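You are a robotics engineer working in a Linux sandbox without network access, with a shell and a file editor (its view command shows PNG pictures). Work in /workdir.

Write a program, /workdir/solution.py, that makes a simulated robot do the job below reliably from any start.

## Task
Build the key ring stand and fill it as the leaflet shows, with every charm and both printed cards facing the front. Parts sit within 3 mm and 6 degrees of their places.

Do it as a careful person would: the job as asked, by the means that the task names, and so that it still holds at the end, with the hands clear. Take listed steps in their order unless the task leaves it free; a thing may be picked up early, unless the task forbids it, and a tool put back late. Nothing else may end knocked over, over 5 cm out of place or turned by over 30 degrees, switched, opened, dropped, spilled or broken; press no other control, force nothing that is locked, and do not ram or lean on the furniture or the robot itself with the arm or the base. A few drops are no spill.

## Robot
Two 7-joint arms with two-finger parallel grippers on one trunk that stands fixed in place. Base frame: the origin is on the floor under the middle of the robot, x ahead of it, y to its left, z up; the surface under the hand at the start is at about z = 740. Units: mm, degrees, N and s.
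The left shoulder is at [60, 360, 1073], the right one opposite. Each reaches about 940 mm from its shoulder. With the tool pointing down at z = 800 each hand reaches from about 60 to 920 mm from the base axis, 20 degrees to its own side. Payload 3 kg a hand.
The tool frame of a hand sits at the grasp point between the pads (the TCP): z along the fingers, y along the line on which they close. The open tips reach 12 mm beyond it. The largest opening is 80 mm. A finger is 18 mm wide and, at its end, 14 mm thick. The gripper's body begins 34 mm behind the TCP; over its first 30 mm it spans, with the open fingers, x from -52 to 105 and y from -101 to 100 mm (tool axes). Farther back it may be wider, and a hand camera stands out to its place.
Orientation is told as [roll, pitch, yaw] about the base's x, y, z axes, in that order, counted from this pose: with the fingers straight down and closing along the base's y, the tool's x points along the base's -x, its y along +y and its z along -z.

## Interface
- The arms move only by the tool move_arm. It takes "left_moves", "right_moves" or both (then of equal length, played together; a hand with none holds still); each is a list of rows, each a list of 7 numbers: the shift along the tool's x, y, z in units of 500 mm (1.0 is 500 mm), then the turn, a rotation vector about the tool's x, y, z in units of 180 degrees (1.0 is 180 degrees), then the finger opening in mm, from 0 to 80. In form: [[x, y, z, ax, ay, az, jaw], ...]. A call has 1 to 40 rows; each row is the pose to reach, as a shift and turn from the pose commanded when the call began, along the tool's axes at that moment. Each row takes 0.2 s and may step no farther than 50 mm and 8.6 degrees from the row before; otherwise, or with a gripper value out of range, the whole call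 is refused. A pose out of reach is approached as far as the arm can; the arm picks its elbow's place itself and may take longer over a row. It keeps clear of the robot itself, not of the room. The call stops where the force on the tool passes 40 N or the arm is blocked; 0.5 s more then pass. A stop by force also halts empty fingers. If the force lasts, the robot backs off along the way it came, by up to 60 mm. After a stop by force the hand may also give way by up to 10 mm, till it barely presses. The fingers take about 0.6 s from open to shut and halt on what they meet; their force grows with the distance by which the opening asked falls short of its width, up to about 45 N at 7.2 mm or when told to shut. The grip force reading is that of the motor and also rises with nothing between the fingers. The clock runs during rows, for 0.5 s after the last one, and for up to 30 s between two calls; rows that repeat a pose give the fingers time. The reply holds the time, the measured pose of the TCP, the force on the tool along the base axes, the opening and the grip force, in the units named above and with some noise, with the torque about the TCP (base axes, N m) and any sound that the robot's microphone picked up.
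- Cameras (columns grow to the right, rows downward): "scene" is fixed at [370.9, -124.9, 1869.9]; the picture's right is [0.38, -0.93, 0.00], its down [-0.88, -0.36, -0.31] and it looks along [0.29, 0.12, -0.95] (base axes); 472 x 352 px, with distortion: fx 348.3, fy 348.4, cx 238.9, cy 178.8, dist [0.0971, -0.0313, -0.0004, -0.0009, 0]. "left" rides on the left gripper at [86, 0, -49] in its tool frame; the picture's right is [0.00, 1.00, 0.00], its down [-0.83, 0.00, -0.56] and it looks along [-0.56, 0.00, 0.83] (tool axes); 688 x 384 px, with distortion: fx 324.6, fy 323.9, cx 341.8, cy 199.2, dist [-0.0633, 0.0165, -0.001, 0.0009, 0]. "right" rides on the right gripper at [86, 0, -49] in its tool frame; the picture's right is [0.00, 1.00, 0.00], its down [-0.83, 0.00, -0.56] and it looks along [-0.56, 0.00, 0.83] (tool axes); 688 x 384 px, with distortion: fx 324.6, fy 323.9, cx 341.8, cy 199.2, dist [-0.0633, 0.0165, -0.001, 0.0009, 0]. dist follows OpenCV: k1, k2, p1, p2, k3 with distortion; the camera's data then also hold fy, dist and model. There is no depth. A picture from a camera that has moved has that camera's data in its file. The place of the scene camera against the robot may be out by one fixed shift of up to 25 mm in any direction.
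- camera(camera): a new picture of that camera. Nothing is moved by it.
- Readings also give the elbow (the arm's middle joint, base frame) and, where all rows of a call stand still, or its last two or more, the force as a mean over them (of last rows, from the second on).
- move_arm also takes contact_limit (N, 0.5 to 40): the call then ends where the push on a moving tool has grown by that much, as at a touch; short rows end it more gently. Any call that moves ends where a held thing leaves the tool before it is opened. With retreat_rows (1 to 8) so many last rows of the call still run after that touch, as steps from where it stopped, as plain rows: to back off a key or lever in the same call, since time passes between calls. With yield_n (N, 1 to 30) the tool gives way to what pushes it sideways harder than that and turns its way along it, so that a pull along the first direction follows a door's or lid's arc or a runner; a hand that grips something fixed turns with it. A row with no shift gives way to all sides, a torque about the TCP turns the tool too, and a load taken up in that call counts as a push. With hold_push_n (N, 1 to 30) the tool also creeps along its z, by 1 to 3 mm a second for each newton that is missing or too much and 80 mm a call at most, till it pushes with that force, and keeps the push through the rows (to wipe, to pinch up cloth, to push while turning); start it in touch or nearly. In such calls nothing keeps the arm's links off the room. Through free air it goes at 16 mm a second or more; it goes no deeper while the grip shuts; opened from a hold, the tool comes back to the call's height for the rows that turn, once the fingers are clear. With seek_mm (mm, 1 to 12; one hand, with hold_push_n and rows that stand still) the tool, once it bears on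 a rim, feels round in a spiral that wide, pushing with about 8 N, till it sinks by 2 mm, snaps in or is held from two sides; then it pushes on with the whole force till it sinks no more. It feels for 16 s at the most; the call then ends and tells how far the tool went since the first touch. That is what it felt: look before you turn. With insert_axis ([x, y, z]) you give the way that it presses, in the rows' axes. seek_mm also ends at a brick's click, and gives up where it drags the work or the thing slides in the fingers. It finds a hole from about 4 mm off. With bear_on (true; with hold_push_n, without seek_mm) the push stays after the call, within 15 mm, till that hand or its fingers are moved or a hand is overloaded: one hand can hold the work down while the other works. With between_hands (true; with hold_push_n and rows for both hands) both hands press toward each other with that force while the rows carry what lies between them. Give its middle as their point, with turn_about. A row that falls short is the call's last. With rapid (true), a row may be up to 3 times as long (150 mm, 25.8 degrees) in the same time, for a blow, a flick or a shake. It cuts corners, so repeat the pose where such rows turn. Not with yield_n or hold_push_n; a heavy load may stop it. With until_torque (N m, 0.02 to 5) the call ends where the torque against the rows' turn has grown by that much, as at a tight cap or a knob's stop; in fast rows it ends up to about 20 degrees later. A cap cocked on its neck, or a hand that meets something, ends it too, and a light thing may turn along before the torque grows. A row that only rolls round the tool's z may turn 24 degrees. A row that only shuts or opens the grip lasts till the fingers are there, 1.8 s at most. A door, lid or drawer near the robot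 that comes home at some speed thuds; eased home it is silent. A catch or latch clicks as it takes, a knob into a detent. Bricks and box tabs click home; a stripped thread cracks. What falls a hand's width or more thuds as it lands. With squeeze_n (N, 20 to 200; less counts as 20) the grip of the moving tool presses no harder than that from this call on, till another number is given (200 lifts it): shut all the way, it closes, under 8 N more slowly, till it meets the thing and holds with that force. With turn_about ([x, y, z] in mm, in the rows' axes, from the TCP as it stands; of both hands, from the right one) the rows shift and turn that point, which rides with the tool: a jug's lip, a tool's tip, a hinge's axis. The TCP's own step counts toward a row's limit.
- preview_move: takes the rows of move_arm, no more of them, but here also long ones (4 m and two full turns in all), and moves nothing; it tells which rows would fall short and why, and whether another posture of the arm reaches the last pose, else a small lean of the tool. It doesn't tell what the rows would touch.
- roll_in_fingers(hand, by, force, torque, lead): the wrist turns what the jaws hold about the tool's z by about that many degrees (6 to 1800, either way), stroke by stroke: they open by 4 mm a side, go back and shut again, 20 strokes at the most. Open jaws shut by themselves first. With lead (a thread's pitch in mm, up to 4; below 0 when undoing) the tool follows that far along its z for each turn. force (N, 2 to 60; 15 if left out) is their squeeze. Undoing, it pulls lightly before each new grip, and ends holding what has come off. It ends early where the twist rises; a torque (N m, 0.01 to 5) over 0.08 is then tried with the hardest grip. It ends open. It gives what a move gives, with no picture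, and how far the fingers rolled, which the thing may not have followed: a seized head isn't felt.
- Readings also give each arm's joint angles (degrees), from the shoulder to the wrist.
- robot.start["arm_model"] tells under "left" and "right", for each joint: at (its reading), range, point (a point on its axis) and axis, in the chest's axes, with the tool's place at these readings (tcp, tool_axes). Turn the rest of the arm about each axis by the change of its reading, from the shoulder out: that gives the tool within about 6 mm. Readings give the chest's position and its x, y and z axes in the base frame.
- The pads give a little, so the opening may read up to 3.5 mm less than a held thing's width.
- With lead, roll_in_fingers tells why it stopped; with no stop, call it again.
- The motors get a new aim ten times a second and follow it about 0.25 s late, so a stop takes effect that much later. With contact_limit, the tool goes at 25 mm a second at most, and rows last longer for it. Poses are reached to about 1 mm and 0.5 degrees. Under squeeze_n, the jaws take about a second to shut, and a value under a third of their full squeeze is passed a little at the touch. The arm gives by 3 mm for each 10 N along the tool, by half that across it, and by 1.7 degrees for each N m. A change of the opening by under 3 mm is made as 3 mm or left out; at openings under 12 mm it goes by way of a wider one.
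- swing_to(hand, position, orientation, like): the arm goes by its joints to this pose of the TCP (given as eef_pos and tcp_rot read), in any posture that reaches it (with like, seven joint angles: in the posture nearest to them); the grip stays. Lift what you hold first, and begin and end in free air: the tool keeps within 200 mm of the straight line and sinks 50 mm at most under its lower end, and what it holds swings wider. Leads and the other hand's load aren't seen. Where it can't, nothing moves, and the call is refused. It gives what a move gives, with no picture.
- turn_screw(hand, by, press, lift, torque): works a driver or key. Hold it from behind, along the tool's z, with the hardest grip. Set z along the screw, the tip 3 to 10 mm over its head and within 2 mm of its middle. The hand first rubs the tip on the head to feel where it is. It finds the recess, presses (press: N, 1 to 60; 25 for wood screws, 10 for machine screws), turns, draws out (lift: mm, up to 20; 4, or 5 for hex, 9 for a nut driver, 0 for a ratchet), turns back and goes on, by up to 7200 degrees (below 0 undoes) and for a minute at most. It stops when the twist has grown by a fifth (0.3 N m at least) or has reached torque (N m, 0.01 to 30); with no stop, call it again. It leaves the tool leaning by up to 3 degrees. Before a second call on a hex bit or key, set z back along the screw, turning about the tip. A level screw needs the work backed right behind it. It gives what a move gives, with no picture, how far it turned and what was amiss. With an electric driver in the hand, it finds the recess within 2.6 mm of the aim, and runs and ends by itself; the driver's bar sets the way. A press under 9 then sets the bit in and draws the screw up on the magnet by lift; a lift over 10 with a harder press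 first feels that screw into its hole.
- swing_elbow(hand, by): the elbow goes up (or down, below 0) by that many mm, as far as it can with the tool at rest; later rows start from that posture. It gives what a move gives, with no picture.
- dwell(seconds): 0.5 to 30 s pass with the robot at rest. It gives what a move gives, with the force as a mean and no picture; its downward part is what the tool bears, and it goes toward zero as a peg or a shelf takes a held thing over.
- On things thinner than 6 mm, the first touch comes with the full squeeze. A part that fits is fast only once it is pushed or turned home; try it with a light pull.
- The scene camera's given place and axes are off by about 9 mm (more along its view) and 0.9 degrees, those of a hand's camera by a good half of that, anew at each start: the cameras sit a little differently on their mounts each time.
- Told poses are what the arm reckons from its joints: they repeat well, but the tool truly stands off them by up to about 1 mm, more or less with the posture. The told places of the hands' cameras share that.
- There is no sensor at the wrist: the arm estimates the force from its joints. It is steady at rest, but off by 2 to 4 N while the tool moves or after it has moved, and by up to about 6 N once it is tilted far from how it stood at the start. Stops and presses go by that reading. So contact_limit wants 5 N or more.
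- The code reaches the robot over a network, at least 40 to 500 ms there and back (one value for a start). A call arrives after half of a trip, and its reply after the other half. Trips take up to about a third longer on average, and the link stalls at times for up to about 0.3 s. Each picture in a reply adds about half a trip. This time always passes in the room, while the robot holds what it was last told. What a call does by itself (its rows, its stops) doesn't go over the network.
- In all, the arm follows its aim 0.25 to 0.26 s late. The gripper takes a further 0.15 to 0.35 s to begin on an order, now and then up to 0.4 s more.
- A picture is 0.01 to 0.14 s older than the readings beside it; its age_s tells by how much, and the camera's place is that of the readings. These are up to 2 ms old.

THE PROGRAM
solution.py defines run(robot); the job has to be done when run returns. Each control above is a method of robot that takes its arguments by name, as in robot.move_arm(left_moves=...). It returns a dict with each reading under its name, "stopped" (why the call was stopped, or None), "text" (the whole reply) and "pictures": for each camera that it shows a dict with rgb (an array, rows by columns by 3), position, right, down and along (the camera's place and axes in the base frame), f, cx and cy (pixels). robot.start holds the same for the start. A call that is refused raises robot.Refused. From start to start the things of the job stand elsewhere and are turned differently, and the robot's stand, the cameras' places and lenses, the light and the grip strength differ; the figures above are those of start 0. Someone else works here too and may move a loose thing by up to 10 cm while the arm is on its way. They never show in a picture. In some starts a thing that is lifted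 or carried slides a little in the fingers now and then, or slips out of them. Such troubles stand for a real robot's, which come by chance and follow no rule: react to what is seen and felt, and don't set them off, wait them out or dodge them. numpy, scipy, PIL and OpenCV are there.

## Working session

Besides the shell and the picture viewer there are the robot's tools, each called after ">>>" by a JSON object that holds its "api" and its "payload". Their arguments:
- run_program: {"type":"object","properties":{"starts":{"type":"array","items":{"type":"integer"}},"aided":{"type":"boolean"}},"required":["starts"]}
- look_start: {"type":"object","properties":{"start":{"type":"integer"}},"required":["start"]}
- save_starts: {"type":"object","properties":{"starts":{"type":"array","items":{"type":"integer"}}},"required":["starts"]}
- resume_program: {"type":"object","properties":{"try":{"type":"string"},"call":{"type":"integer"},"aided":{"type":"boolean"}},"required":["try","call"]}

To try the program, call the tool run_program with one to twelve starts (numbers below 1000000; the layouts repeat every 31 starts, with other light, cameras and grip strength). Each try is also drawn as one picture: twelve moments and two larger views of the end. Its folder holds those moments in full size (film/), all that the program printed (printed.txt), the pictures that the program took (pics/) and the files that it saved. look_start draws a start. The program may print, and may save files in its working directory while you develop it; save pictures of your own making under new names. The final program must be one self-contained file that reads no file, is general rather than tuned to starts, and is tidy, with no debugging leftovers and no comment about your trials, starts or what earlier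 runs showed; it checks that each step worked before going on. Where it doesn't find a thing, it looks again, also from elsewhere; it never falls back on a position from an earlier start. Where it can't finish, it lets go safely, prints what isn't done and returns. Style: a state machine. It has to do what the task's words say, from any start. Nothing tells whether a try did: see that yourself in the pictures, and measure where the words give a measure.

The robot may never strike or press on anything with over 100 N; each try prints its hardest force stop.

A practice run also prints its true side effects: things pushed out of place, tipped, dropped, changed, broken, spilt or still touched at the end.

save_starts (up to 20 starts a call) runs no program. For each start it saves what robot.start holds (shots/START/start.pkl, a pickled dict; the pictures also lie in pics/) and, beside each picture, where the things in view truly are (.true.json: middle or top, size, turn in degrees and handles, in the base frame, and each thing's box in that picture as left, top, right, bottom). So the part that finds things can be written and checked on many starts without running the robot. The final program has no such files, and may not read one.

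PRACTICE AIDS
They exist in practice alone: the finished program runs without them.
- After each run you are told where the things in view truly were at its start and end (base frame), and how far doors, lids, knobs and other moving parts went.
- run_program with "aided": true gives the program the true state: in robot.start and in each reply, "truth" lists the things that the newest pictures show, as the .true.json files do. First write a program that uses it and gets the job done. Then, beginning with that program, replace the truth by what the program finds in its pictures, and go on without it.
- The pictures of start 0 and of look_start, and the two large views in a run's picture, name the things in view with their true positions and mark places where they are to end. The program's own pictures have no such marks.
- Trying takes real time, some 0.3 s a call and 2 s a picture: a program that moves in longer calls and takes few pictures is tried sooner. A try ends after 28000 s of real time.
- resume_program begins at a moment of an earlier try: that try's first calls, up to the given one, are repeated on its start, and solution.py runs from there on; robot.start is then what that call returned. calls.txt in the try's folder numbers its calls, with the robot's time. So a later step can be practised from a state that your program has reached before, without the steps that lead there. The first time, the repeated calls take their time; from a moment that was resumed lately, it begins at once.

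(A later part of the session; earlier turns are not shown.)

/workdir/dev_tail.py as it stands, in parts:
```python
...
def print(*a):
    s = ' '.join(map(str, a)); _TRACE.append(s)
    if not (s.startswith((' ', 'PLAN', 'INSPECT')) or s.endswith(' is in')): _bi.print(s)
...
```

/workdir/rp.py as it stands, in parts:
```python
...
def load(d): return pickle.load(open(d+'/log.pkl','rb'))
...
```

```bash
cd /workdir; cat src/j_job.py
```

```text
# --------------------------------------------------------------------------- the state machine

LOOSE = [3, 3, 0.7, 0.15, 0.15, 1.0]             # doubts: mm along and degrees about x, y, z
ON_AN_EDGE = [2, 3, 1, 0.5, 2, 1]
IN_SEAT = [0.8, 0.8, 0.5, 0.3, 0.5, 0.3]
ASKEW = [1.5, 1.5, 3, 2, 2, 1]
IN_FINGERS = [0.6, 0.3, 0.6, 0.15, 0.3, 0.15]
SLID = [4, 0.3, 4, 0.15, 3, 0.15]
CAMERA = [4, 4, 8, 0.5, 0.5, 0.5]
WELL_SEEN, IN_PLACE = 0.65, 0.78                 # share of the edges that a good fit meets from afar and near by
MOST_SETBACKS, MOST_DRAGS = 12, 10
EMPTY = 0.25                                     # opening of shut fingers that hold nothing


class State(Enum):
    SURVEY = "survey"
    CHOOSE = "choose"
    TAKE = "take"
    DRAG = "drag"
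    HOIST = "hoist"
    SET_IN = "set_in"
    CHECK = "check"
    RETREAT = "retreat"
    SEARCH = "search"
    RECOVER = "recover"
    INSPECT = "inspect"
    FINISH = "finish"


def angle_between(first, second):
    return np.linalg.norm(to_vector(inv(first) @ second)[3:])


def tilt(matrix):
    return np.degrees(np.arccos(np.clip(matrix[2, 2], -1, 1)))


def resting_height(part):
    return BOARD_Z - min(low[2] for low, _ in part.shape.bulk)


def levelled(part, place=None):
    """The pose of a part that stands flat on the board at this place, or at its own."""
    place = part.pose if place is None else place
    return pose(*place[:2, 3], resting_height(part), yaw=heading(place))


def distance_between(first, second):
    return np.linalg.norm((first - second)[:3, 3])


class Job:
    """Each state is a method that does one step and names the next state."""

    def __init__(self, robot):
        self.arms = self.left, self.right = Arm(robot, "left"), Arm(robot, "right")
        self.refusal = robot.Refused
        self.parts, self.stages, self.seats = [], [], []
        self.missing, self.just_found, self.failed = [], [], []
        self.rack_drawn = False
        self.base = self.rack = self.site = self.plan = None
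        self.setbacks = self.drags = 0

    def run(self):
        state = State.SURVEY
        while state is not None:
            try:
                state = getattr(self, state.value)()
            except (Trouble, self.refusal) as trouble:
                state = self.after_trouble(state, trouble)

    def after_trouble(self, state, trouble):
        """A held part gets a second try and is then put back; an empty hand draws back and plans anew."""
        print(f"{state.value}: {trouble}")
        self.setbacks += 1
        if state is State.FINISH:
            return None
        if state is State.SURVEY:
            return State.SURVEY if self.setbacks < 4 else State.FINISH
        if state in (State.CHOOSE, State.INSPECT, State.RECOVER):
            return State.FINISH
        plan = self.plan
        if state is State.CHECK:
            return State.CHECK if self.setbacks <= MOST_SETBACKS else State.FINISH
        if not self.held_by(plan.arm):
            self.failed.append(plan.key)
            return State.CHOOSE if state is State.RETREAT else State.RETREAT
        if plan.arm.gap < EMPTY:
            return State.RECOVER
        plan.attempts += 1
        if plan.attempts == 2:
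            self.failed.append(plan.key)
            plan.seat = plan.origin
        return State.SET_IN if plan.attempts < 5 else State.FINISH

    # ---- getting about

    def travel(self, arm, goal, jaw=None):
        """Brings the arm to the goal, with the other one out of its way."""
        holding = self.held_by(arm) is not None
        for other in self.arms:
            if other is not arm or (abs(arm.joints[2]) > 33 and not holding):
                self.park(other)
        arm.move(*plan_route(arm, self.parts, goal, arm.gap if holding else max(arm.gap, jaw or 0)), jaw=jaw)

    def park(self, arm):
        if distance_between(arm.aim, arm.rest) > 20:
            arm.move(*plan_route(arm, self.parts, tool(640, 240 * arm.sign, 1060), arm.gap))
            arm.swing_to_rest()

    def held_by(self, arm):
        return next((part for part in self.parts if part.carrier is arm.grasp), None)

    def family(self, part):
        return [other for other in self.parts if other.rides_on(part)]

    # ---- measuring

    def add(self, *arguments, **named):
        self.parts.append(Part(*arguments, **named))
        return self.parts[-1]

    def measure(self, picture, root):
        """Fits a loose thing and what stands on it anew; tells whether it is still about where it was."""
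        before = root.local
        if root.shape is RAIL and tilt(before) > 4:
            doubt = ON_AN_EDGE
        else:
            doubt, root.local = LOOSE, levelled(root)
        fit([picture], self.parts, {root: doubt})
        enough = IN_PLACE - (0.15 if root in self.just_found else 0)
        self.just_found = []
        if support([picture], self.parts, self.family(root), play=1.0) >= enough:
            return True
        root.local = before
        self.missing = [part for part in self.loose() if part.shape is root.shape]
        return False

    def loose(self):
        """The things on the board that are still needed."""
        return [part for part in self.parts
                if part.carrier is None and (part.shape in (BASE, RAIL) or len(self.family(part)) > 1)]

    def refit(self, picture, part, near, far):
        """Fits a part that has some play; it counts as far from where it was only if that is plain to see."""
        before, results = part.local, []
        seen = self.family(part) if part.shape is None else [part]
        for doubt, search, favour in ((near, False, 0), (far, True, -0.15)):
            part.local = before
            fit([picture], self.parts, {part: doubt}, search=search)
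            results.append((support([picture], self.parts, seen) + favour, part.local))
        quality, part.local = max(results, key=lambda result: result[0])
        return quality

    def seen_pose(self, picture, part):
        """Where one picture shows a part that stands in a seat, and how well."""
        nominal = part.local
        quality = self.refit(picture, part, IN_SEAT, ASKEW)
        seen, part.local = part.pose, nominal
        return seen, quality

    def locate(self, pictures, part, region, last_known=False):
        """Searches the region for a missing thing, perhaps at its last place first; tells whether it was found."""
        others = [other.pose for other in self.parts if other.shape is part.shape and other not in self.missing]
        before = part.local

        def free(place):
            return not any((np.abs((inv(other) @ place)[:2, 3]) < (20, 200)).all() for other in others)

        def trials():
            if last_known:
                yield levelled(part), IN_PLACE
            for guess in candidates(pictures, PATTERNS[part.shape], region, 5):
                yield guess, WELL_SEEN

        for guess, enough in trials():
            if free(guess) and settle(pictures, self.parts, part, guess) >= enough and free(part.pose):
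                self.missing.remove(part)
                return True
        part.local = before
        return False

    # ---- states

    def survey(self):
        """Looks over the table, calibrates both cameras on the kit, and finds every part."""
        pictures = {arm: [] for arm in self.arms}
        shift = (0, 35, -35)[self.setbacks % 3]
        for x, aside, z, yaw in ((540, 270, 1040, 0), (690, 175, 1010, 50), (690, 175, 1010, -20),
                                 (690, 175, 1010, -90), (690, 175, 1010, -160)):
            paths = {}
            for arm in self.arms:
                goal, arm.jaw = tool(x + shift, aside * arm.sign - 25, z - shift / 2, yaw=yaw * arm.sign), 14
                paths[arm] = arm.path((goal, FAST)) + [goal]
            drive(paths)
            for arm in self.arms:
                pictures[arm].append(arm.look())
        self.parts = []
        self.base = self.add("base", BASE, np.eye(4))
        guess = candidates(sum(pictures.values(), []), PATTERNS[BASE], TABLE, 1)[0]
        for arm in self.arms:
            self.base.local = guess
            fit(pictures[arm], self.parts, {self.base: [4, 4, 0.3, 0.05, 0.05, 1.5]}, CAMERA)
        if settle(pictures[self.right], self.parts, self.base, self.base.local) < WELL_SEEN:
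            raise Trouble("the base is not to be seen")
        self.find_kit(pictures)
        for arm in self.arms:
            roots = {part: LOOSE for part in self.parts if part.carrier is None and part.shape is not RAIL}
            for root in roots:
                root.local = levelled(root)
            if overhang(self.rack, [self.base.pose])[0] > 16:
                roots[self.base] = ASKEW
            fit(pictures[arm], self.parts, roots, CAMERA, search=False)
        self.tell_colours(pictures[self.left])
        self.left.wall = self.rack.pose[1, 3] + RACK_TO_WALL
        self.site = building_site(self.base, self.rack, self.parts, self.left)
        self.stages = leaflet(self.base)
        self.seats = sum(self.stages, [])
        return State.CHOOSE

    def find_kit(self, pictures):
        holder = self.add("parts holder", HOLDER, np.eye(4))
        for y in (90, 20):
            self.add("side", SIDE, pose(0, y), holder)
        self.add("post", POST, pose(0, -60, yaw=90), holder)
        self.rack = self.add("card rack", RACK, np.eye(4))
        cards = [("sign", SIGN, 0), ("price card", PRICE_CARD, 0)] + 12 * [("key ring", KEY_RING, CARD_LEAN)]
        for (name, shape, lean), (x, y, _) in zip(cards, RACK_SLOTS):
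            self.add(name, shape, pose(x, y, 2), self.rack, lean)
        self.missing = [holder, self.rack, *(self.add("rail", RAIL, np.eye(4)) for _ in STEPS)]
        for part in list(self.missing):
            order = self.arms if part is self.rack else self.arms[::-1]
            if not any(self.locate(pictures[arm], part, TABLE) for arm in order):
                raise Trouble(f"the {part.name} is not to be seen")

    def tell_colours(self, pictures):
        """Names each key ring after the colour of its card; there are three of each."""
        rings = [part for part in self.parts if part.shape is KEY_RING]
        colours = [face_colour(pictures, self.parts, ring) for ring in rings]
        if any(colour is None for colour in colours):
            raise Trouble("not every key ring is to be seen")
        names = [name for name in CARD_COLOURS for _ in STEPS]
        misfit = np.linalg.norm(np.array(colours)[:, None] - [CARD_COLOURS[name] for name in names], axis=2)
        for ring, index in zip(rings, linear_sum_assignment(misfit ** 2)[1]):
            ring.name = names[index]

    def due(self):
        """The empty seats of the first stage that has any."""
        empty = ([seat for seat in stage if seat.part is None] for stage in self.stages)
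        return next(filter(None, empty), [])

    def choose(self):
        """Picks the next errand."""
        due = self.due()
        if not due:
            return State.INSPECT
        if self.setbacks > MOST_SETBACKS:
            return State.FINISH
        if self.base_is_caught():
            due = [min(due, key=lambda seat: seat.pose[0, 3] if seat.wants == "side" else np.inf)]
        self.plan = self.plan_for_base(4, 10) if len(self.family(self.base)) == 2 else None
        for name in dict.fromkeys(seat.wants for seat in due):
            self.plan = self.plan or self.plan_for([seat for seat in due if seat.wants == name])
        self.plan = self.plan or self.plan_for_base(2.5, 6) or self.plan_for_rack(due[0])
        if self.plan is None:
            raise Trouble(f"no way to put in the {due[0].label}")
        return State.TAKE

    def base_is_caught(self):
        return overhang(self.rack, [self.base.pose])[0] > 16 and self.base.pose[0, 3] < self.site[0] - 12

    def plan_for_base(self, degrees, distance):
        """With a side or a rail for a handle, the base is turned to face the robot and drawn near."""
        (x, y), yaw = self.base.pose[:2, 3], heading(self.base.pose)
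        if self.drags >= MOST_DRAGS or (abs(yaw) < degrees and np.linalg.norm(self.site - (x, y)) < distance):
            return None
        self.drags += 1
        ways = ([level_way((x, y, yaw), (x + 40, y, yaw))] if self.base_is_caught() else
                ways_to_site(self.base, self.rack, self.parts, self.site))
        handles = [part for part in self.family(self.base) if part.shape in (SIDE, RAIL)]
        return plan_drag(self.arms, self.parts, handles, ways)

    def offered_for(self, seat):
        """The parts that could go into a seat; one that waits in the stand for a new grip comes first."""
        seated = [other.part for other in self.seats]
        offered = [part for part in self.parts if part.name == seat.wants and part not in seated]
        return [part for part in offered if part.root is self.base] or offered

    def plan_for(self, seats):
        offered, halfway = self.offered_for(seats[0]), seats[0].by_way_of
        plan = plan_transfer(self.arms, self.parts, offered, seats, self.failed)
        if plan is None and halfway is not None and offered[0].root is not self.base:
            plan = plan_transfer(self.arms, self.parts, offered, [halfway], self.failed)
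        return plan

    def plan_for_rack(self, seat):
        """A rack with a card that is out of reach is drawn a little nearer by a card in its middle."""
        if self.rack_drawn or self.offered_for(seat)[0].root is not self.rack:
            return None
        self.rack_drawn = True
        x, y = self.rack.pose[:2, 3]
        yaw = heading(self.rack.pose)
        cards = sorted(self.family(self.rack)[1:], key=lambda card: abs(card.local[1, 3]) + card.local[0, 3] / 10)
        return plan_drag(self.arms, self.parts, cards[:2], [level_way((x, y, yaw), (x - 35, y, yaw))])

    def take(self):
        """Looks at the part from close by, grips it and, unless it is a handle, lifts it out."""
        plan = self.plan
        arm, part, handling = plan.arm, plan.part, plan.handling
        planned = plan.taking
        self.travel(arm, backed_off(planned, 30), jaw=plan.opening)
        picture = arm.look()
        if not self.measure(picture, part.root):
            return State.SEARCH
        if distance_between(plan.taking, planned) > 5 or angle_between(plan.taking, planned) > 3:
            return State.CHOOSE
        target = plan.taking
        firm = part if part.shape in (SIDE, POST, RAIL) else part.carrier
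        if firm.carrier is not None:
            target = self.seen_pose(picture, firm)[0] @ inv(firm.pose) @ target
        arm.move((backed_off(target, 20), CAREFUL), (target, SLOW))
        arm.move(jaw=0)
        if not -2.0 < arm.gap - handling.thickness < 0.7 or arm.gap < EMPTY:
            raise Trouble(f"the fingers did not close on the {part.name}")
        if plan.drag:
            return State.HOIST if part.root is self.base and self.base_is_caught() else State.DRAG
        local = inv(plan.grip)
        local[[0, 2], 3] += (inv(arm.pose) @ target)[[0, 2], 3]
        arm.grasp.local = np.eye(4)
        plan.origin = self.place_of(part)
        part.put(local, arm.grasp)
        arm.move((raised(target, SEAT_DEPTH + HOVER), SLOW))
        return State.SET_IN

    def place_of(self, part):
        """A seat that stands for the place where a part is now."""
        label = f"{part.name} in its former place"
        if part.carrier is None:
            return Seat(label, part.name, levelled(part))
        return Seat(label, part.name, part.local @ tipped(-part.lean), Seat(label, "", None, part=part.carrier))

    def drag(self):
        """Slides a carrier over the board by the part that stands in it, a stretch at a time."""
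        arm, carrier, way = self.plan.arm, self.plan.part.root, self.plan.drag
        square, gap = inv(levelled(carrier)) @ arm.aim, arm.gap
        hold, twisted = raised(square, 2), False
        while way and arm.gap < gap + 10:
            count = 2 if twisted else 4
            place, way = way[:count][-1], way[count:]
            if arm.margin(place @ hold) < 0:
                break
            arm.move((place @ hold, SLOW))
            carrier.local = place
            if twisted or arm.gap > gap + 0.6:
                self.follow_twist(arm, carrier, square, arm.gap - gap)
                hold, twisted = inv(carrier.pose) @ arm.aim, arm.gap > gap + 0.6
            if np.linalg.norm(arm.force[:2]) > 12:
                break
        return self.end_drag(arm, carrier)

    def hoist(self):
        """Feet that hang over the board's edge would catch on it: the handle, canted in its slot, lifts them."""
        arm, start = self.plan.arm, self.plan.arm.aim
        foot = pose(*self.plan.part.pose[:3, 3]) @ pose(z=-SEAT_DEPTH / 2)
        canted = foot @ pose(pitch=7.5) @ inv(foot) @ start
        shift = self.plan.drag[-1] @ inv(self.base.pose)
        arm.move((canted, CREEP), (raised(canted, 5), CREEP), (shift @ raised(canted, 5), SLOW), (shift @ start, CREEP))
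        self.base.local = self.plan.drag[-1]
        return self.end_drag(arm, self.base)

    def end_drag(self, arm, carrier):
        self.let_go(arm)
        if self.measure(arm.look(), carrier):
            return State.CHOOSE
        self.missing = self.loose()
        return State.SEARCH

    def follow_twist(self, arm, carrier, hold, pried):
        """A dragged thing lags behind by as much as it pries the fingers open; a picture tells which way."""
        picture, results = arm.look(), []
        for way in (1, -1):
            carrier.local = levelled(carrier, arm.pose @ pose(yaw=way * (1.5 + 3.1 * max(pried, 0))) @ inv(hold))
            fit([picture], self.parts, {carrier: [4, 4, 1, 0.5, 0.5, 2]})
            results.append((support([picture], self.parts, [carrier], play=1.0), carrier.local))
        carrier.local = levelled(carrier, max(results, key=lambda result: result[0])[1])

    def let_go(self, arm):
        arm.move(jaw=max(self.plan.opening, min(arm.gap + 5, 80)))
        arm.move((backed_off(arm.aim, 30), CAREFUL))

    def set_in(self):
        """Carries the held part over its seat, measures both, feels the part in and lets it go."""
        arm, part, seat = self.plan.arm, self.plan.part, self.plan.seat
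        host, before = seat.host and seat.host.part, seat.pose
        self.travel(arm, raised(seat.pose @ inv(arm.grasp.local @ part.local), seat.depth + HOVER))
        picture = arm.look()
        if host and not self.measure(picture, host.root):
            return State.SEARCH
        if distance_between(seat.pose, before) > 5:
            return State.SET_IN
        target = self.seen_pose(picture, host)[0] @ seat.local if host and host.carrier else seat.pose
        self.refit(picture, arm.grasp, IN_FINGERS, SLID)
        if not self.feel_in(arm, target @ inv(arm.grasp.local @ part.local), seat):
            raise Trouble(f"the {seat.label} does not go in")
        part.put(seat.local, host, CARD_LEAN if part.shape is KEY_RING else 0)
        self.let_go(arm)
        return State.CHECK

    def feel_in(self, arm, goal, seat):
        """Lowers the part a little past the rim, circles there until it sinks, and pushes it home."""
        def height():
            return arm.pose[2, 3] - goal[2, 3]

        arm.move((raised(goal, seat.depth + 2.5), SLOW))
        aim = pose(*(arm.aim - arm.pose)[:2, 3] / 2) @ goal
        pressing = raised(aim, seat.depth - 5.5)
        arm.move((pressing, CREEP))
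        for radius in self.plan.handling.circles:
            if seat.depth - 3.8 < height() < seat.depth + 2:
                drive({arm: [pose(yaw=angle) @ pose(radius) @ pose(yaw=-angle) @ pressing
                             for angle in range(0, 361, 45)] + [pressing]})
        if height() <= seat.depth - 3.8:
            for push in (2.5, 6) if not seat.drop else (-seat.drop,):
                arm.move((raised(aim, -push), CREEP))
                if height() < 2:
                    break
            if height() < max(seat.drop + 2, seat.depth / 2):
                arm.move((raised(aim, height() - 0.3), SLOW))
                return True
        arm.move((raised(aim, seat.depth + HOVER), SLOW))
        return False

    def check(self):
        """Makes sure from a picture, and from the front if that leaves a doubt, that the part sits in its seat."""
        arm, part, seat = self.plan.arm, self.plan.part, self.plan.seat
        if seat is self.plan.origin:
            return State.CHOOSE
        if not (self.sits(arm.look(), part) or self.sits(self.front_view(arm), part)):
            return State.RECOVER
        if any(seat is due for due in self.due()):
            seat.part = part
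            print(f"{seat.label} is in")
        return State.CHOOSE

    def front_view(self, arm):
        self.travel(arm, arm.within_reach(levelled(self.base) @ tool(-170, 0, 230, pitch=-25)))
        return arm.look()

    def sits(self, picture, part):
        self.measure(picture, self.base)
        found, quality = self.seen_pose(picture, part)
        return quality > 0.4 and distance_between(found, part.pose) < 4 and angle_between(found, part.pose) < 7

    def retreat(self):
        """Takes an empty hand back from whatever it met."""
        self.let_go(self.plan.arm)
        return State.CHOOSE

    def search(self):
        """Looks for things that are no longer where they were, first near those places, then all over."""
        pictures, sought = [], list(self.missing)
        holding = self.plan.arm if self.held_by(self.plan.arm) else None
        for attempt, (back, aside, yaw) in enumerate(((50, 0, 0), (0, 60, -90), (120, 120, -45), (120, -120, 0))):
            seen_from = []
            for x, y in sorted((part.pose[:2, 3] for part in self.missing), key=lambda place: place[1]):
                if all(abs(y - other) > 150 for other in seen_from):
                    seen_from.append(y)
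                    arm = holding or (self.left if y > -100 else self.right)
                    view = tool(x - back, y + aside * arm.sign, 1080 if holding else 1030, yaw=yaw * arm.sign)
                    self.travel(arm, arm.within_reach(view))
                    pictures.append(arm.look())
            for part in list(self.missing):
                near = np.clip(part.pose[:2, 3] + [[-130], [130]], *TABLE)
                self.locate(pictures, part, near if attempt < 2 else TABLE, last_known=True)
            if not self.missing:
                self.just_found = sought
                return State.SET_IN if holding else State.CHOOSE
        raise Trouble(f"the {self.missing[0].name} is not to be found")

    def recover(self):
        arm, part = self.plan.arm, self.plan.part
        x, y = arm.pose[:2, 3]
        self.parts.remove(part)
        for yaw in (0, -90):
            self.travel(arm, arm.within_reach(tool(x - 40, y, 1030, yaw=yaw * arm.sign)), jaw=14)
            arm.look()
        print("LOST", part.name)
        if part.shape in (SIDE, POST, RAIL):
            return State.FINISH
        self.due()[0].part = part
        return State.CHOOSE

    def inspect(self):
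        picture = self.front_view(self.left)
        self.measure(picture, self.base)
        for seat in self.seats:
            if seat.part in self.parts:
                found, quality = self.seen_pose(picture, seat.part)
                print("INSPECT", seat.label, to_vector(inv(seat.part.pose) @ found).round(1), round(quality, 2))
        return State.FINISH

    def set_down(self, arm, part):
        """Lowers a part that will go in nowhere until it touches at its former place, and lets it go."""
        origin = self.plan.origin
        touching = raised(origin.pose @ inv(arm.grasp.local @ part.local), origin.depth if origin.host else 0)
        self.travel(arm, raised(touching, HOVER))
        arm.move((touching, CREEP))
        self.parts.remove(part)
        self.let_go(arm)

    def finish(self):
        for arm in self.arms:
            part = self.held_by(arm)
            if part:
                self.set_down(arm, part)
            self.park(arm)
        undone = [seat.label for seat in self.seats if seat.part is None]
        print("not done: " + ", ".join(undone) if undone or not self.seats else "the stand is built and filled")


def run(robot):
    Job(robot).run()
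```

```bash
cd /workdir; cat mk.py dev_tail.py hook_drop.py rp.py ed.py odd.py t15.py t23.py t24.py t22.py
```

```text
"""mk.py [final] | [stop N] [resume RUNDIR CALL] [hook FILE]"""
import sys,glob,pickle,base64
src=''.join(open(f).read() for f in sorted(glob.glob('/workdir/src/[a-y]_*.py')))
a=sys.argv[1:]
if 'final' not in a:
    cfg=''
    if 'stop' in a: cfg+=f"_STOP_AFTER = {a[a.index('stop')+1]}\n"
    if 'hook' in a: cfg+=open(a[a.index('hook')+1]).read()+'\n'
    if 'resume' in a:
        d,c=a[a.index('resume')+1:][:2];L=pickle.load(open(d+'/log.pkl','rb'))
        print('snapshots at',list(L['snaps']))
        st=dict(L['log'][0][2]);st['pictures']={k:{kk:vv for kk,vv in v.items() if kk!='rgb'} for k,v in st['pictures'].items()}
        cfg+='_RESUME = %r\n'%base64.b64encode(pickle.dumps(dict(start=st,snap=L['snaps'][int(c)],call=int(c)))).decode()
    src+=open('/workdir/dev_tail.py').read().replace('#CONFIG\n',cfg)
open('/workdir/solution.py','w').write(src)


# ================= development wrapper =================
import pickle as _pickle, base64 as _b64, time as _time, traceback as _tb
np.set_printoptions(precision=2, suppress=True, linewidth=200)
import builtins as _bi
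_TRACE = []
def print(*a):
    s = ' '.join(map(str, a)); _TRACE.append(s)
    if not (s.startswith((' ', 'PLAN', 'INSPECT')) or s.endswith(' is in')): _bi.print(s)
_SHAPES = {k: v for k, v in globals().items() if isinstance(v, Shape)}
class _Logged:
    def __init__(s, robot, start):
        s.robot, s.start, s.log, s.t, s.last = robot, start, [('start', None, start)], 0, 'left'
        s.Refused = robot.Refused
    def err(s, a, r, rows):
        arm = getattr(s.job, a); T = tool(*r[a + '_eef_pos'], *r[a + '_tcp_rot']); aim = arm.aim
        if rows: aim = aim @ from_vector(np.array(rows[-1][:6]) * np.repeat([500, 180], 3))
        return np.r_[(T - aim)[:3, 3], to_vector(T @ inv(aim))[3:]].round(1)
    def __getattr__(s, name):
        def call(**k):
            r = getattr(s.robot, name)(**k); s.log.append((name, k, r)); s.t = r.get('time', s.t)
            if name != 'camera':
                side = [a for a in ('left', 'right') if a + '_moves' in k] or [k.get('hand', 'left')]
                if name == 'dwell': side = [s.last]
                s.last = side[-1]
                a = side[0]; rows = k.get(a + '_moves', [])
                snd = [l for l in r['text'].split('\n') if 'sound' in l.lower() or 'reach' in l.lower()]
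                print(f"    #{len(s.log)-1+_OFFSET} {s.t:.0f}s {name[:4]} {''.join(x[0] for x in side)} n{len(rows)}", np.array(r[a + '_eef_pos']), 'e', s.err(a, r, rows), 'F', np.array(r[a + '_wrist_force']).round(1),
                      'gap', r[a + '_finger_gap'], r[a + '_grasp_force'], r['stopped'] or '', *snd)
            else:
                print(f"    #{len(s.log)-1+_OFFSET} cam {k['camera']}")
            return r
        return call
def _snapshot(job):
    def ref(c):
        if c is None: return None
        for a in job.arms:
            if c is a.grasp: return a.side
        return job.parts.index(c)
    simple = {k: v for k, v in vars(job).items() if isinstance(v, (int, float, bool, str, np.ndarray, type(None)))}
    return dict(parts=[(p.name, [k for k, v in _SHAPES.items() if v is p.shape][0], p.local, ref(p.carrier), p.lean) for p in job.parts],
                seats=[ref(s.part) for s in job.seats], simple=simple,
                arms=[{k: v for k, v in vars(a).items() if isinstance(v, (int, float, np.ndarray))} for a in job.arms])
def _restore(job, snap):
    job.parts = [Part(n, _SHAPES[s], np.eye(4)) for n, s, *_ in snap['parts']]
    for p, (n, s, local, c, lean) in zip(job.parts, snap['parts']):
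        p.local, p.lean, p.carrier = local, lean, None if c is None else job.parts[c]
    vars(job).update(snap['simple'])
    job.base = job.parts[0]; job.rack = [p for p in job.parts if p.shape is RACK][0]
    job.stages = leaflet(job.base); job.seats = sum(job.stages, [])
    for s, k in zip(job.seats, snap['seats']): s.part = None if k is None else job.parts[k]
    for a, d in zip(job.arms, snap['arms']): vars(a).update(d)
_fit, _support = fit, support
def fit(pictures, parts, doubts, *a, **k):
    before = {p: p.pose for p in doubts}
    r = _fit(pictures, parts, doubts, *a, **k)
    if _VERBOSE[0]:
        for p in doubts: print('      fit', p.name, to_vector(inv(before[p]) @ p.pose))
    return r
def support(pictures, parts, wanted, *a, **k):
    r = _support(pictures, parts, wanted, *a, **k)
    if _VERBOSE[0]: print('      support', wanted[0].name, np.round(r, 2))
    return r
_VERBOSE = [False]; _OFFSET = 0; _RESUME = None; _STOP_AFTER = None; _HOOK = None
#CONFIG
def run(robot):
    global _OFFSET
    snaps = {}
    res = _pickle.loads(_b64.b64decode(_RESUME)) if _RESUME else None
    R = _Logged(robot, res['start'] if res else robot.start)
    job = R.job = Job(R)
    if res:
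        _restore(job, res['snap']); _OFFSET = res['call']
    count = [0]
    for st in State:
        def wrap(name, f):
            def g():
                if name == 'survey' and res and not snaps:
                    return State.CHOOSE
                _VERBOSE[0] = name != 'survey'
                if name == 'choose':
                    try: snaps[len(R.log) - 1 + _OFFSET] = _snapshot(job)
                    except Exception as e: print('no snapshot', e)
                    count[0] += 1
                    if _STOP_AFTER and count[0] > _STOP_AFTER: return None
                print(f"  [{name}]")
                r = f()
                if name == 'choose' and r is State.TAKE:
                    p = job.plan
                    print(f"PLAN @{len(R.log)-1+_OFFSET}", p.arm.side, p.part.name, '->', p.seat.label if p.seat else 'drag',
                          np.round([*p.grip[:3, 3], *Rotation.from_matrix((p.grip @ DOWNWARD)[:3, :3]).as_euler('xyz', degrees=True)[1:]]))
                return r
            return g
        setattr(job, st.value, wrap(st.value, getattr(job, st.value)))
    if _HOOK: _HOOK(job, R)
    try:
        job.run()
    except Exception:
        print(_tb.format_exc())
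    finally:
        if getattr(robot, 'replay', False) is not True:
            _pickle.dump(dict(log=R.log, snaps=snaps, offset=_OFFSET, resumed=res), open('log.pkl', 'wb'))
        print('END', R.t)
        if getattr(robot, 'replay', False) is not True: open('trace.txt', 'w').write('\n'.join(_TRACE) + '\n')
    return job
def _drop(job, R, row):
    """practice only: opens the fingers in the given row of the carry"""
    arm, seat, part = job.plan.arm, job.plan.seat, job.plan.part
    goal = raised(seat.pose @ inv(arm.grasp.local @ part.local), seat.depth + HOVER)
    path = arm.path(*plan_route(arm, job.parts, goal, arm.gap))[:row + 4]
    rows = [[*map(float, to_vector(inv(arm.aim) @ t) / np.repeat([500, 180], 3)), 0.0 if k < row else float(job.plan.opening)] for k, t in enumerate(path)]
    arm.read(R.move_arm(**{arm.side + '_moves': rows})); arm.aim = path[-1]; arm.jaw = job.plan.opening
    print('DROPPED', part.name, 'row', row, 'at', path[min(row + 1, len(path) - 1)][:3, 3].round())
    return path[min(row + 1, len(path) - 1)]
def _HOOK(job, R):
    rng = np.random.default_rng(_SEED + int(R.start['left_eef_pos'][0] * 10))
    inner = job.set_in; R.scenes = []; n = [0]
    which = _WHICH(rng)
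    def set_in():
        arm, part, seat = job.plan.arm, job.plan.part, job.plan.seat
        n[0] += 1
        if not which(part, n[0]): return inner()
        took = arm.aim
        at = _drop(job, R, int(rng.integers(0, 6)))
        held = at @ arm.grasp.local @ part.local
        job.parts.remove(part)
        x, y = held[:2, 3]; calls = []
        for yaw in (65, -20, -105, -190):
            view = arm.within_reach(tool(x, y, 940 if part.shape is not RAIL else 1000, yaw=yaw * arm.sign))
            while room(obstacles(job.parts), [view], 14)[0] < 20: view = arm.within_reach(raised(view, 15))
            job.travel(arm, view, jaw=14); arm.look(); calls.append(len(R.log) - 1 + _OFFSET)
        dummy = job.base
        R.scenes.append(dict(snap=_snapshot(job), calls=calls, name=part.name, held=held))
        _pickle.dump(R.scenes, open('scenes.pkl', 'wb'))
        if part.shape in (SIDE, POST, RAIL): return None
        job.due()[0].part = dummy
        return State.CHOOSE
    job.set_in = set_in
    job.inspect = lambda: None
# offline replay of a logged run with the current sources
from devlib import *
def load(d): return pickle.load(open(d+'/log.pkl','rb'))
exec(open('/workdir/dev_tail.py').read().split('_fit, _support = fit')[0].replace("globals().items()","list(globals().items())"))
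import builtins;print=builtins.print
class Dummy:
    Refused=KeyError
    def __init__(s,start): s.start=start
def job_at(L,call):
    job=Job(Dummy(L['log'][0][2]));_restore(job,L['snaps'][call]);return job
def reply(L,call): return L['log'][call-L['offset']][2]
def picture(L,job,call):
    side=L['log'][call-L['offset']][1]['camera'];arm=job.left if side=='left' else job.right
    for c in range(call,L['offset'],-1):
        if L['log'][c-L['offset']][0]!='camera': arm.read(reply(L,c));break
    return Picture(reply(L,call)['pictures'][side],arm)
def resurvey(L):
    """survey with the current sources from the logged pictures"""
    class Rep:
        Refused=KeyError
        def __init__(s): s.start=L['log'][0][2];s.i=0
        def __getattr__(s,name):
            def f(**k):
                while True:
                    s.i+=1;n,a,r=L['log'][s.i]
                    if n==name: return r
            return f
    job=Job(Rep());job.survey();return job
def gam(im,g=.7): return (255*(im/255.)**g).astype(np.uint8)
def both(p,parts,s,crop=None,only=None):
    a=overlay(p,parts,s=s,crop=crop,only=only);r=overlay(p,parts,s=s,crop=crop,only=[Part('',SIDE,pose(z=1e5))])
    return gam(np.hstack([r,a]) if a.shape[1]<=900 else np.vstack([r,a]))
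restore=_restore
def sub(f,a,b,n=1):
    f='/workdir/src/'+f if not f.startswith('/') else f
    s=open(f).read();assert s.count(a)>=1,(f,a);open(f,'w').write(s.replace(a,b) if n==0 else s.replace(a,b,n))
def between(f,a,b,new):
    f='/workdir/src/'+f;s=open(f).read();i=s.index(a);j=s.index(b,i);open(f,'w').write(s[:i]+new+s[j:])
"""odd.py RUNDIR...: only the errands with something unusual, and the final inspection's outliers"""
import sys,subprocess,re,os
for d in sys.argv[1:]:
    out=subprocess.run(['python','brief.py',d],capture_output=True,text=True).stdout.split('\n')
    n=sum(l.startswith('@') for l in out);o=sum(l.count(' o') for l in out if l.startswith('@'))
    txt=open(d+('/trace.txt' if os.path.exists(d+'/trace.txt') else '/printed.txt')).read()
    g=re.findall(r'gap 8\.\d (\d+)',txt)
    print(out[0],n,'errands; grip',g[0] if g else '?','circled',o,'|',txt.strip().split('\n')[-2][:150])
    for l in out[1:]:
        l=re.sub(r'\| INSPECT.*','',l)
        if re.search(r'!!|SLID|\[search|\[recover|\[retreat|\(d\d\d| \| | o.* o',l) or re.search(r'[ts]0\.[0-7]|G0\.[0-6]',l): print('   ',l[:330])
    for m in re.finditer(r'INSPECT (.*?) \[(.*?)\] (\S+)',txt):
        v=[abs(float(x)) for x in m[2].split()]
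        if float(m[3])<.7 or max(v[:2])>1.3 or v[2]>2 or max(v[3:])>1.5: print('    I',m[1],m[2],m[3])
# dry run of all plans from the true layouts
from t6 import *
def layout(st):
    T=truth(st);D=pickle.load(open(f'shots/{st}/start.pkl','rb'));job=Job(Replay([D]))
    dx=50 if st in(3,8,13,17,18,25) else 0;dy=50 if st in(5,13,18,24) else -50 if st in(3,8,12,19) else 0
    b=[t for t in T if 'stand base' in t['name']][0]
    job.base=job.add('base',BASE,pose(*b['centre'][:2],DECK_Z,yaw=b['yaw']+90))
    h=job.add('parts holder',HOLDER,pose(795+dx,-320+dy,DECK_Z))
    for y in(90,20): job.add('side',SIDE,pose(0,y),h)
    job.add('post',POST,pose(0,-60,yaw=90),h)
    job.rack=job.add('card rack',RACK,pose(702.5+dx,270+dy,768))
    names=['sign','price card']+[dict(b='blue',w='white',y='yellow',r='red')[c] for c in 'bwyrrywbwbry']
    for n,s,(x,y,_) in zip(names,[SIGN,PRICE_CARD]+12*[KEY_RING],RACK_SLOTS): job.add(n,s,pose(x,y,2),job.rack,CARD_LEAN if s is KEY_RING else 0)
    R=[t for t in T if 'rail' in t['name']]
    if len(R)!=3: print('rails seen',len(R))
    for t in R: job.add('rail',RAIL,pose(*t['centre'][:2],773,yaw=t['yaw']+90))
    for k in range(len(R),3): job.add('rail',RAIL,pose(686-57*(k-len(R))+dx,-325+dy,773))
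    job.left.wall=job.rack.pose[1,3]+RACK_TO_WALL
    job.site=building_site(job.base,job.rack,job.parts,job.left)
    job.stages=leaflet(job.base);job.seats=sum(job.stages,[]);return job
if __name__=='__main__':
    for st in map(int,sys.argv[1:]):
        print(st);dry(layout(st),len(sys.argv)==2)
from rp import *
ims=[]
for d in sys.argv[1:]:
    L=load(d)
    for n,sc in enumerate(pickle.load(open(d+'/scenes.pkl','rb'))):
        row=[]
        for k in sc["calls"][1:3]:
            s=L['log'][k-L['offset']][1]['camera'];im=gam(L['log'][k-L['offset']][2]['pictures'][s]['rgb'])[:300,144:544].copy()
            cv2.putText(im,f"{d[5:]} {n} {sc['name']}",(5,20),0,.5,(255,255,0),1);row.append(im)
        ims.append(np.hstack(row))
save('v/p.png',tile(ims,2))
from rp import *
def scene(d,n):
    L=load(d);sc=pickle.load(open(d+'/scenes.pkl','rb'))[n]
    job=Job(Dummy(L['log'][0][2]));restore(job,sc['snap'])
    pics=[picture(L,job,k) for k in sc['calls']]
    shape={'side':SIDE,'post':POST,'rail':RAIL,'sign':SIGN,'price card':PRICE_CARD}.get(sc['name'],KEY_RING)
    return L,job,pics,sc,shape
if __name__=='__main__':
  ims=[]
  for d in sys.argv[1:]:
    for n in range(len(pickle.load(open(d+'/scenes.pkl','rb')))):
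        L,job,pics,sc,shape=scene(d,n);t=time.time()
        for root in [p for p in job.parts if p.carrier is None]: fit(pics,job.parts,{root:LOOSE},search=False)
        part=job.add(sc['name'],shape,sc['held'])
        x,y=sc['held'][:2,3];r=max(130,np.abs(shape.points).max()+60)
        q=find_fallen(pics,job.parts,part,np.array([[x-r,y-r,735],[x+r,y+r,970]]),sc['held'])
        mid=apply(part.pose,(shape.points.min(0)+shape.points.max(0))/2)
        tr=[t_ for k in sc['calls'] for t_ in (reply(L,k).get('truth') or [])]
        best=min((np.linalg.norm(np.array(t_['centre'])-mid),t_['name'],t_['centre']) for t_ in tr if 'centre' in t_) if tr else None
        print(d[5:],n,sc['name'],'q %.2f'%q,mid.round(),'normal z %.2f'%part.pose[2,0],'tilt %.0f'%tilt(part.pose),best,'%.1fs'%(time.time()-t))
        p=max(pics,key=lambda p:len(Edges(p,part,p.occluders(job.parts)).points));u,v=p.project(mid)[0];u=int(np.clip(u,100,588));v=int(np.clip(v,75,309))
        ims.append(gam(overlay(p,job.parts,2,only=[part],crop=(u-100,v-75,u+100,v+75))))
  save('v/p.png',tile(ims,4))
from rp import *
L=load(sys.argv[1]);ims=[]
for k in map(int,sys.argv[2:]):
    s=L['log'][k-L['offset']][1]['camera'];im=gam(L['log'][k-L['offset']][2]['pictures'][s]['rgb']).copy()
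    cv2.putText(im,str(k),(5,20),0,.7,(255,255,0),2);ims.append(im)
save('v/p.png',tile(ims,2))
```

```bash
cd /workdir; python -c "
import pickle,numpy as np
np.set_printoptions(precision=2,suppress=True,linewidth=200)
D=pickle.load(open('shots/0/start.pkl','rb'))
for s in ('left','right'):
    for k,v in D['arm_model'][s].items(): print(s,k,np.array(v).tolist())
"; cat ik.py | head -60; cat devlib.py; cat brief.py; sed -n 1,60p t6.py
```

```text
left at [4.76, -26.09, 6.29, 142.99, 3.05, 62.99, 9.06]
left range [[-164.0, 164.0], [-99.0, 99.0], [-164.0, 164.0], [6.0, 174.0], [-164.0, 164.0], [-33.0, 179.0], [-209.0, 119.0]]
left point [[60.0, 360.0, 0.0], [60.0, 360.0, 0.0], [-78.5, 371.5, 283.8], [-5.8, 356.4, 319.9], [368.3, 292.6, 218.9], [368.3, 292.6, 218.9], [455.3, 278.9, 111.9]]
left axis [[0.0, 0.0, -1.0], [0.0829, 0.9966, 0.0], [0.4382, -0.0365, -0.8981], [0.1805, 0.9824, 0.0482], [-0.88, 0.1394, 0.4541], [0.1568, 0.9876, 0.0007], [-0.0001, -0.0007, 1.0]]
left slides [False, False, False, False, False, False, False]
left tcp [455.3, 279.0, 11.9]
left tool_axes [[-1.0, -0.0007, -0.0001], [-0.0007, 1.0, 0.0007], [0.0001, 0.0007, -1.0]]
right at [18.81, -11.64, 6.62, 129.22, 1.51, 62.36, 24.62]
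right range [[-164.0, 164.0], [-99.0, 99.0], [-164.0, 164.0], [6.0, 174.0], [-164.0, 164.0], [-33.0, 179.0], [-209.0, 119.0]]
right point [[60.0, -360.0, 0.0], [60.0, -360.0, 0.0], [-0.4, -380.6, 309.5], [72.5, -345.7, 326.0], [415.7, -186.2, 220.9], [415.7, -186.2, 220.9], [495.7, -149.6, 113.9]]
right axis [[0.0, 0.0, 1.0], [-0.3224, 0.9466, 0.0], [-0.191, -0.0651, 0.9794], [-0.4271, 0.9039, -0.0233], [0.8055, 0.3687, -0.464], [-0.4161, 0.9093, 0.0002], [-0.0001, 0.0001, -1.0]]
right slides [False, False, False, False, False, False, False]
right tcp [495.7, -149.6, 13.9]
right tool_axes [[-1.0, 0.0005, 0.0001], [0.0005, 1.0, 0.0001], [-0.0001, 0.0001, -1.0]]
import numpy as np, pickle
from scipy.spatial.transform import Rotation as Rot
from scipy.optimize import least_squares
R0=np.diag([-1.,1.,-1.])
def rpy(r,p,y): return Rot.from_euler('xyz',[r,p,y],degrees=True).as_matrix()@R0
D=pickle.load(open('/workdir/shots/0/start.pkl','rb'))
def fk(side,q):
    m=D['arm_model'][side];R=np.eye(3);t=np.array([0,0,1073.]);P=[]
    for a,p,q0,qi in zip(m['axis'],m['point'],m['at'],q):
        p=np.array(p);a=np.array(a)/np.linalg.norm(a);P.append(R@p+t)
        Ri=Rot.from_rotvec(a*(qi-q0),degrees=True).as_matrix();t=t+R@(p-Ri@p);R=R@Ri
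    return R@m['tcp']+t,R@np.array(m['tool_axes']).T,np.array(P)
def ik(side,p,R,q0,fix=None):
    m=D['arm_model'][side];lo,hi=np.array(m['range']).T
    def f(q):
        t,Rq,P=fk(side,q);r=[*(t-p),*(Rot.from_matrix(R.T@Rq).as_rotvec(degrees=True)*5),*((q-q0)*.002)]
        if fix: r.append(q[fix[0]]-fix[1])
        return r
    o=least_squares(f,np.clip(q0,lo+1,hi-1),bounds=(lo,hi));return o.x,np.linalg.norm(o.fun[:6])
if __name__=='__main__':
    np.set_printoptions(precision=0,suppress=True,linewidth=160)
    print(fk('left',[51.2,85.2,-44.5,26.3,-14.1,113.9,116.5])[0])
    for name,e,q7 in (('top',[0,68,90],100),('below',[0,-68,-90],-70)):
      for p in ([670,25,876],[718,25,924],[670,130,876],[670,-20,876]):
        print(name,p)
        for j3 in (-60,-40,-20,0,20,40):
            q,err=ik('left',np.array(p,float),rpy(*e),np.array([0,30,j3,100,60,90,q7.__float__()]),fix=(2,j3))
            print('  ',j3,q,'err %.1f'%err,'elbow',fk('left',q)[2][3],'wrist',fk('left',q)[2][4])
import pickle,glob,json,time,sys,re
import numpy as np,cv2
np.set_printoptions(precision=2,suppress=True,linewidth=170)
for _f in sorted(glob.glob('/workdir/src/[a-y]_*.py')): exec(compile(open(_f).read(),_f,'exec'))
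class FakeArm:
    def __init__(s,side,st,gap=12):
        s.side=side;s.calibration=np.eye(4);s.gap=gap
        s.mount=inv(tool(*st[side+'_eef_pos'],*st[side+'_tcp_rot']))@told_pose(st['pictures'][side])
def loadlog(path,skip=0):
    log=pickle.load(open(path,'rb'));A={s:FakeArm(s,log[0]) for s in('left','right')}
    return [Picture(r['pictures'][s],A[s]) for r in log[skip:] for s in A if s in r.get('pictures',{})],A
def overlay(p,parts,s=2,only=None,crop=None):
    im=cv2.resize(p.rgb.clip(0,255).astype(np.uint8),None,fx=s,fy=s,interpolation=cv2.INTER_CUBIC);occ=p.occluders(parts)
    off=np.arange(-3,3.1,.5)
    for part in only or parts:
        e=Edges(p,part,occ);st=e.strength(off);m,w=nearest_peaks(st,off,np.zeros(len(st)),1.)
        for q,ok in zip(e.pixels,(abs(m)<1)&(w>.15)):
            cv2.circle(im,tuple(np.round(((q+.5)*s-.5)*16).astype(int).tolist()),12,(0,255,0) if ok else (255,0,255),-1,cv2.LINE_AA,4)
    if crop: im=im[int(crop[1]*s):int(crop[3]*s),int(crop[0]*s):int(crop[2]*s)]
    return im
def save(n,im): cv2.imwrite(n,np.ascontiguousarray(im[:,:,::-1]) if im.ndim==3 else im)
def tile(ims,c=2):
    ims=list(ims)+[ims[0]*0]*(-len(ims)%c)
    return np.vstack([np.hstack(ims[i:i+c]) for i in range(0,len(ims),c)])
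def truth(start):
    T={}
    for f in glob.glob(f'/workdir/shots/{start%31}/pics/*.true.json'):
        for t in json.load(open(f))['things']: T[(t['name'],tuple(t['centre']))]=t
    return list(T.values())
def ortho(p,frame,w,h,s=2):
    g=np.stack(np.meshgrid(np.arange(-w*s,w*s)/s,np.arange(-h*s,h*s)/s,indexing='xy'),-1);g=np.concatenate([g,0*g[...,:1]],-1)
    px,ok=p.project(apply(frame,g));return (sample(p.rgb,px,cv2.INTER_CUBIC)*ok[...,None]).clip(0,255).astype(np.uint8)
def calibrated(st,run='011'):
    P,A=loadlog(f'runs/{run}_start{st}/log.pkl',1)
    t=[t for t in truth(st) if 'stand base' in t['name']][0]
    for side in A:
        base=Part('base',BASE,pose(t['centre'][0],t['centre'][1],DECK_Z,yaw=t['yaw']+90))
        Q=[p for p in P if p.arm.side==side]
        for k in (1,0): fit(Q,[base],{base:[4,4,.3,.05,.05,1.5]},[4,4,8,.5,.5,.5],search=k)
    return P,A,base
def gridded(im,w,h,s,step=10):
    im=im.copy()
    for k in range(-30,31):
        u=int((k*step+w)*s);v=int((k*step+h)*s)
        if 0<=u<im.shape[1]: im[:6,u]=(0,255,255);im[::4,u]=(0,255,255) if k%5==0 else im[::4,u]
        if 0<=v<im.shape[0]: im[v,:6]=(0,255,255);im[v,::4]=(0,255,255) if k%5==0 else im[v,::4]
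    return im
"""brief.py RUNDIR...: one line per errand"""
import sys,re,os
for d in sys.argv[1:]:
    print('==',d);cur=None;t=0
    def flush():
        if cur: print(cur)
    state=None
    for l in open(d+('/trace.txt' if os.path.exists(d+'/trace.txt') else '/printed.txt')):
        l=l.rstrip();s=re.sub(r'\s+',' ',l).strip().replace('[ ','[').replace(' ]',']')
        m=re.match(r'#(\d+) (\d+)s (\w+) (\w+) n(\d+)',s)
        if s.startswith('PLAN'): flush();cur=re.sub(r'key ring in row ','r',s[5:].split(' [')[0])+f' {t}s';n=0;fits=[]
        elif m:
            t=int(m[2])
            if cur and state=='[set_in]' and m[5]=='10' and abs(float(re.search(r'e \[(.*?)\]',s)[1].split()[2]))>=0 and fits: cur+=' o'
            if cur and ('stopped' in s or 'ound' in s or 'reach' in s): cur+=' !!'+s[s.index('gap'):][:110]
        elif s.startswith('['):
            state=s;fits=[]
            if s not in('[take]','[set_in]','[check]','[choose]') and cur: cur+=' '+s
        elif s.startswith('fit'): last=s;fits.append(s)
        elif s.startswith('support') and cur and fits:
            v=[float(x) for x in re.search(r'\[(.*)\]',last)[1].split()];q=float(s.split()[-1])
            if last.startswith('fit grasp'):
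                k=sum(f.startswith('fit grasp') for f in fits)
                if k%2: q0=q;cur+=f' G{q:.2f}'
                elif q>q0+.1: cur+=f' SLID{q:.2f}({v[0]:.1f},{v[2]:.1f},{v[4]:.1f})'
            elif len(fits)==1: cur+=f' {state[1]}{q:.2f}'+(f'(d{(v[0]**2+v[1]**2)**.5:.0f})' if abs(v[0])+abs(v[1])>4.5 else '')
        elif not s.startswith('#') and not s.endswith(' is in') and not s.startswith('support'):
            if cur: cur+=' | '+s[:150]
            else: print(s[:200])
    flush()
# dry run of survey (logged pictures) and of all plans, with perfect execution
from devlib import *
import devlib
class Replay:
    Refused=KeyError
    def __init__(s,log): s.start=log[0];s.log=log[1:]
    def camera(s,camera): return s.log.pop(0)
    def move_arm(s,**k): r=dict(s.start);r['left_finger_gap']=r['right_finger_gap']=12;return r
def _look(arm):
    d=arm.robot.camera(camera=arm.side)['pictures'][arm.side]
    arm.pose=told_pose(d)@inv(pose(86,0,-49,-34.22,0,90));return Picture(d,arm)
Arm.look=_look
def dry(job,verbose=True):
    worst=[]
    for arm in job.arms: arm.aim=arm.pose=arm.rest;arm.gap=14
    n=0
    while True:
        t0=time.time()
        try:
            if job.choose() is not State.TAKE: break
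        except Trouble as e: print('  TROUBLE',e);explain(job);break
        p=job.plan;arm=p.arm;n+=1
        def go(goal,gap):
            legs=plan_route(arm,job.parts,goal,gap);path=arm.path(*legs)
            held=[q for q in job.parts if q.rides_on(arm)];load=[(inv(arm.pose)@q.pose,q.shape.bulk) for q in held]
            r=room(obstacles(job.parts,arm),path,gap,load).min();m=min(arm.margin(x) for x in path);top=max(x[2,3] for x in path)
            arm.aim=arm.pose=goal;worst.append((r,m));return '[n%d top%.0f r%.0f m%.0f]'%(len(path),top,r,m)
        for o in job.arms:
            if o is not arm: o.aim=o.pose=o.rest
        a=go(backed_off(p.taking,30),p.opening)
        g=np.round([*p.grip[:3,3],*Rotation.from_matrix((p.grip@DOWNWARD)[:3,:3]).as_euler('xyz',degrees=True)[1:]])
        if p.drag:
            c=p.part.root;hold=inv(c.pose)@p.taking
            cl=Solids([(w,c.shape.boxes) for w in p.drag]).clearances(Solids([(q.pose,q.shape.bulk) for q in job.parts if not q.rides_on(c)])).min()
            c.local=p.drag[-1];arm.aim=arm.pose=backed_off(c.pose@hold,30)
            print('  drag',arm.side,c.name,g,a,len(p.drag),'to',c.pose[:2,3],round(heading(c.pose)),'clear %.0f'%cl,'%.1fs'%(time.time()-t0))
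        else:
            arm.aim=arm.pose=raised(p.taking,22);p.part.put(inv(p.grip),arm.grasp)
            b=go(raised(p.seat.pose@p.grip,p.seat.depth+HOVER),p.handling.thickness)
            arm.aim=arm.pose=backed_off(raised(p.seat.pose@p.grip,p.seat.drop),30)
            p.part.put(p.seat.local,p.seat.host.part,CARD_LEAN if p.part.shape is KEY_RING else 0)
            if any(p.seat is d for d in job.due()): p.seat.part=p.part
            if verbose: print('  ',arm.side,p.part.name,'->',p.seat.label,g,a,b,'%.1fs'%(time.time()-t0))
        if n>40: break
    print('  ops',n,'worst room/margin',np.min(worst,0))
def explain(job,seat=None):
    seat=seat or job.due()[0]
    for part in job.offered_for(seat):
        h=HANDLING[part.shape];solids=obstacles(job.parts,part)
        for arm,turn,(grip,cost) in itertools.product(job.arms,h.turns,h.grips):
            plan=Plan(arm,part,grip,h.openings[-1],turn,seat)
            taking, seated = plan.taking, raised(seat.pose @ grip, seat.drop)
            opened = [taking, backed_off(taking, 15), backed_off(taking, 30), seated, backed_off(seated, 15)]
            closed = [raised(taking, SEAT_DEPTH + HOVER), raised(seated, seat.depth + HOVER)]
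            m=np.array([arm.margin(t) for t in opened+closed]);r=np.r_[room(solids,opened,h.openings[-1]),room(solids,closed,h.thickness)]
            g=np.round([*grip[:3,3],*Rotation.from_matrix((grip@DOWNWARD)[:3,:3]).as_euler('xyz',degrees=True)[1:]])
            if m.min()>-20 and r.min()>-19:
                print(arm.side[0],part.pose[:2,3].round(),turn,g,m.round(),r.round(1))
                k=r.argmin();T=(opened+closed)[k];gap=h.openings[-1] if k<5 else h.thickness
                for i,b in enumerate(hand_boxes(gap)):
```

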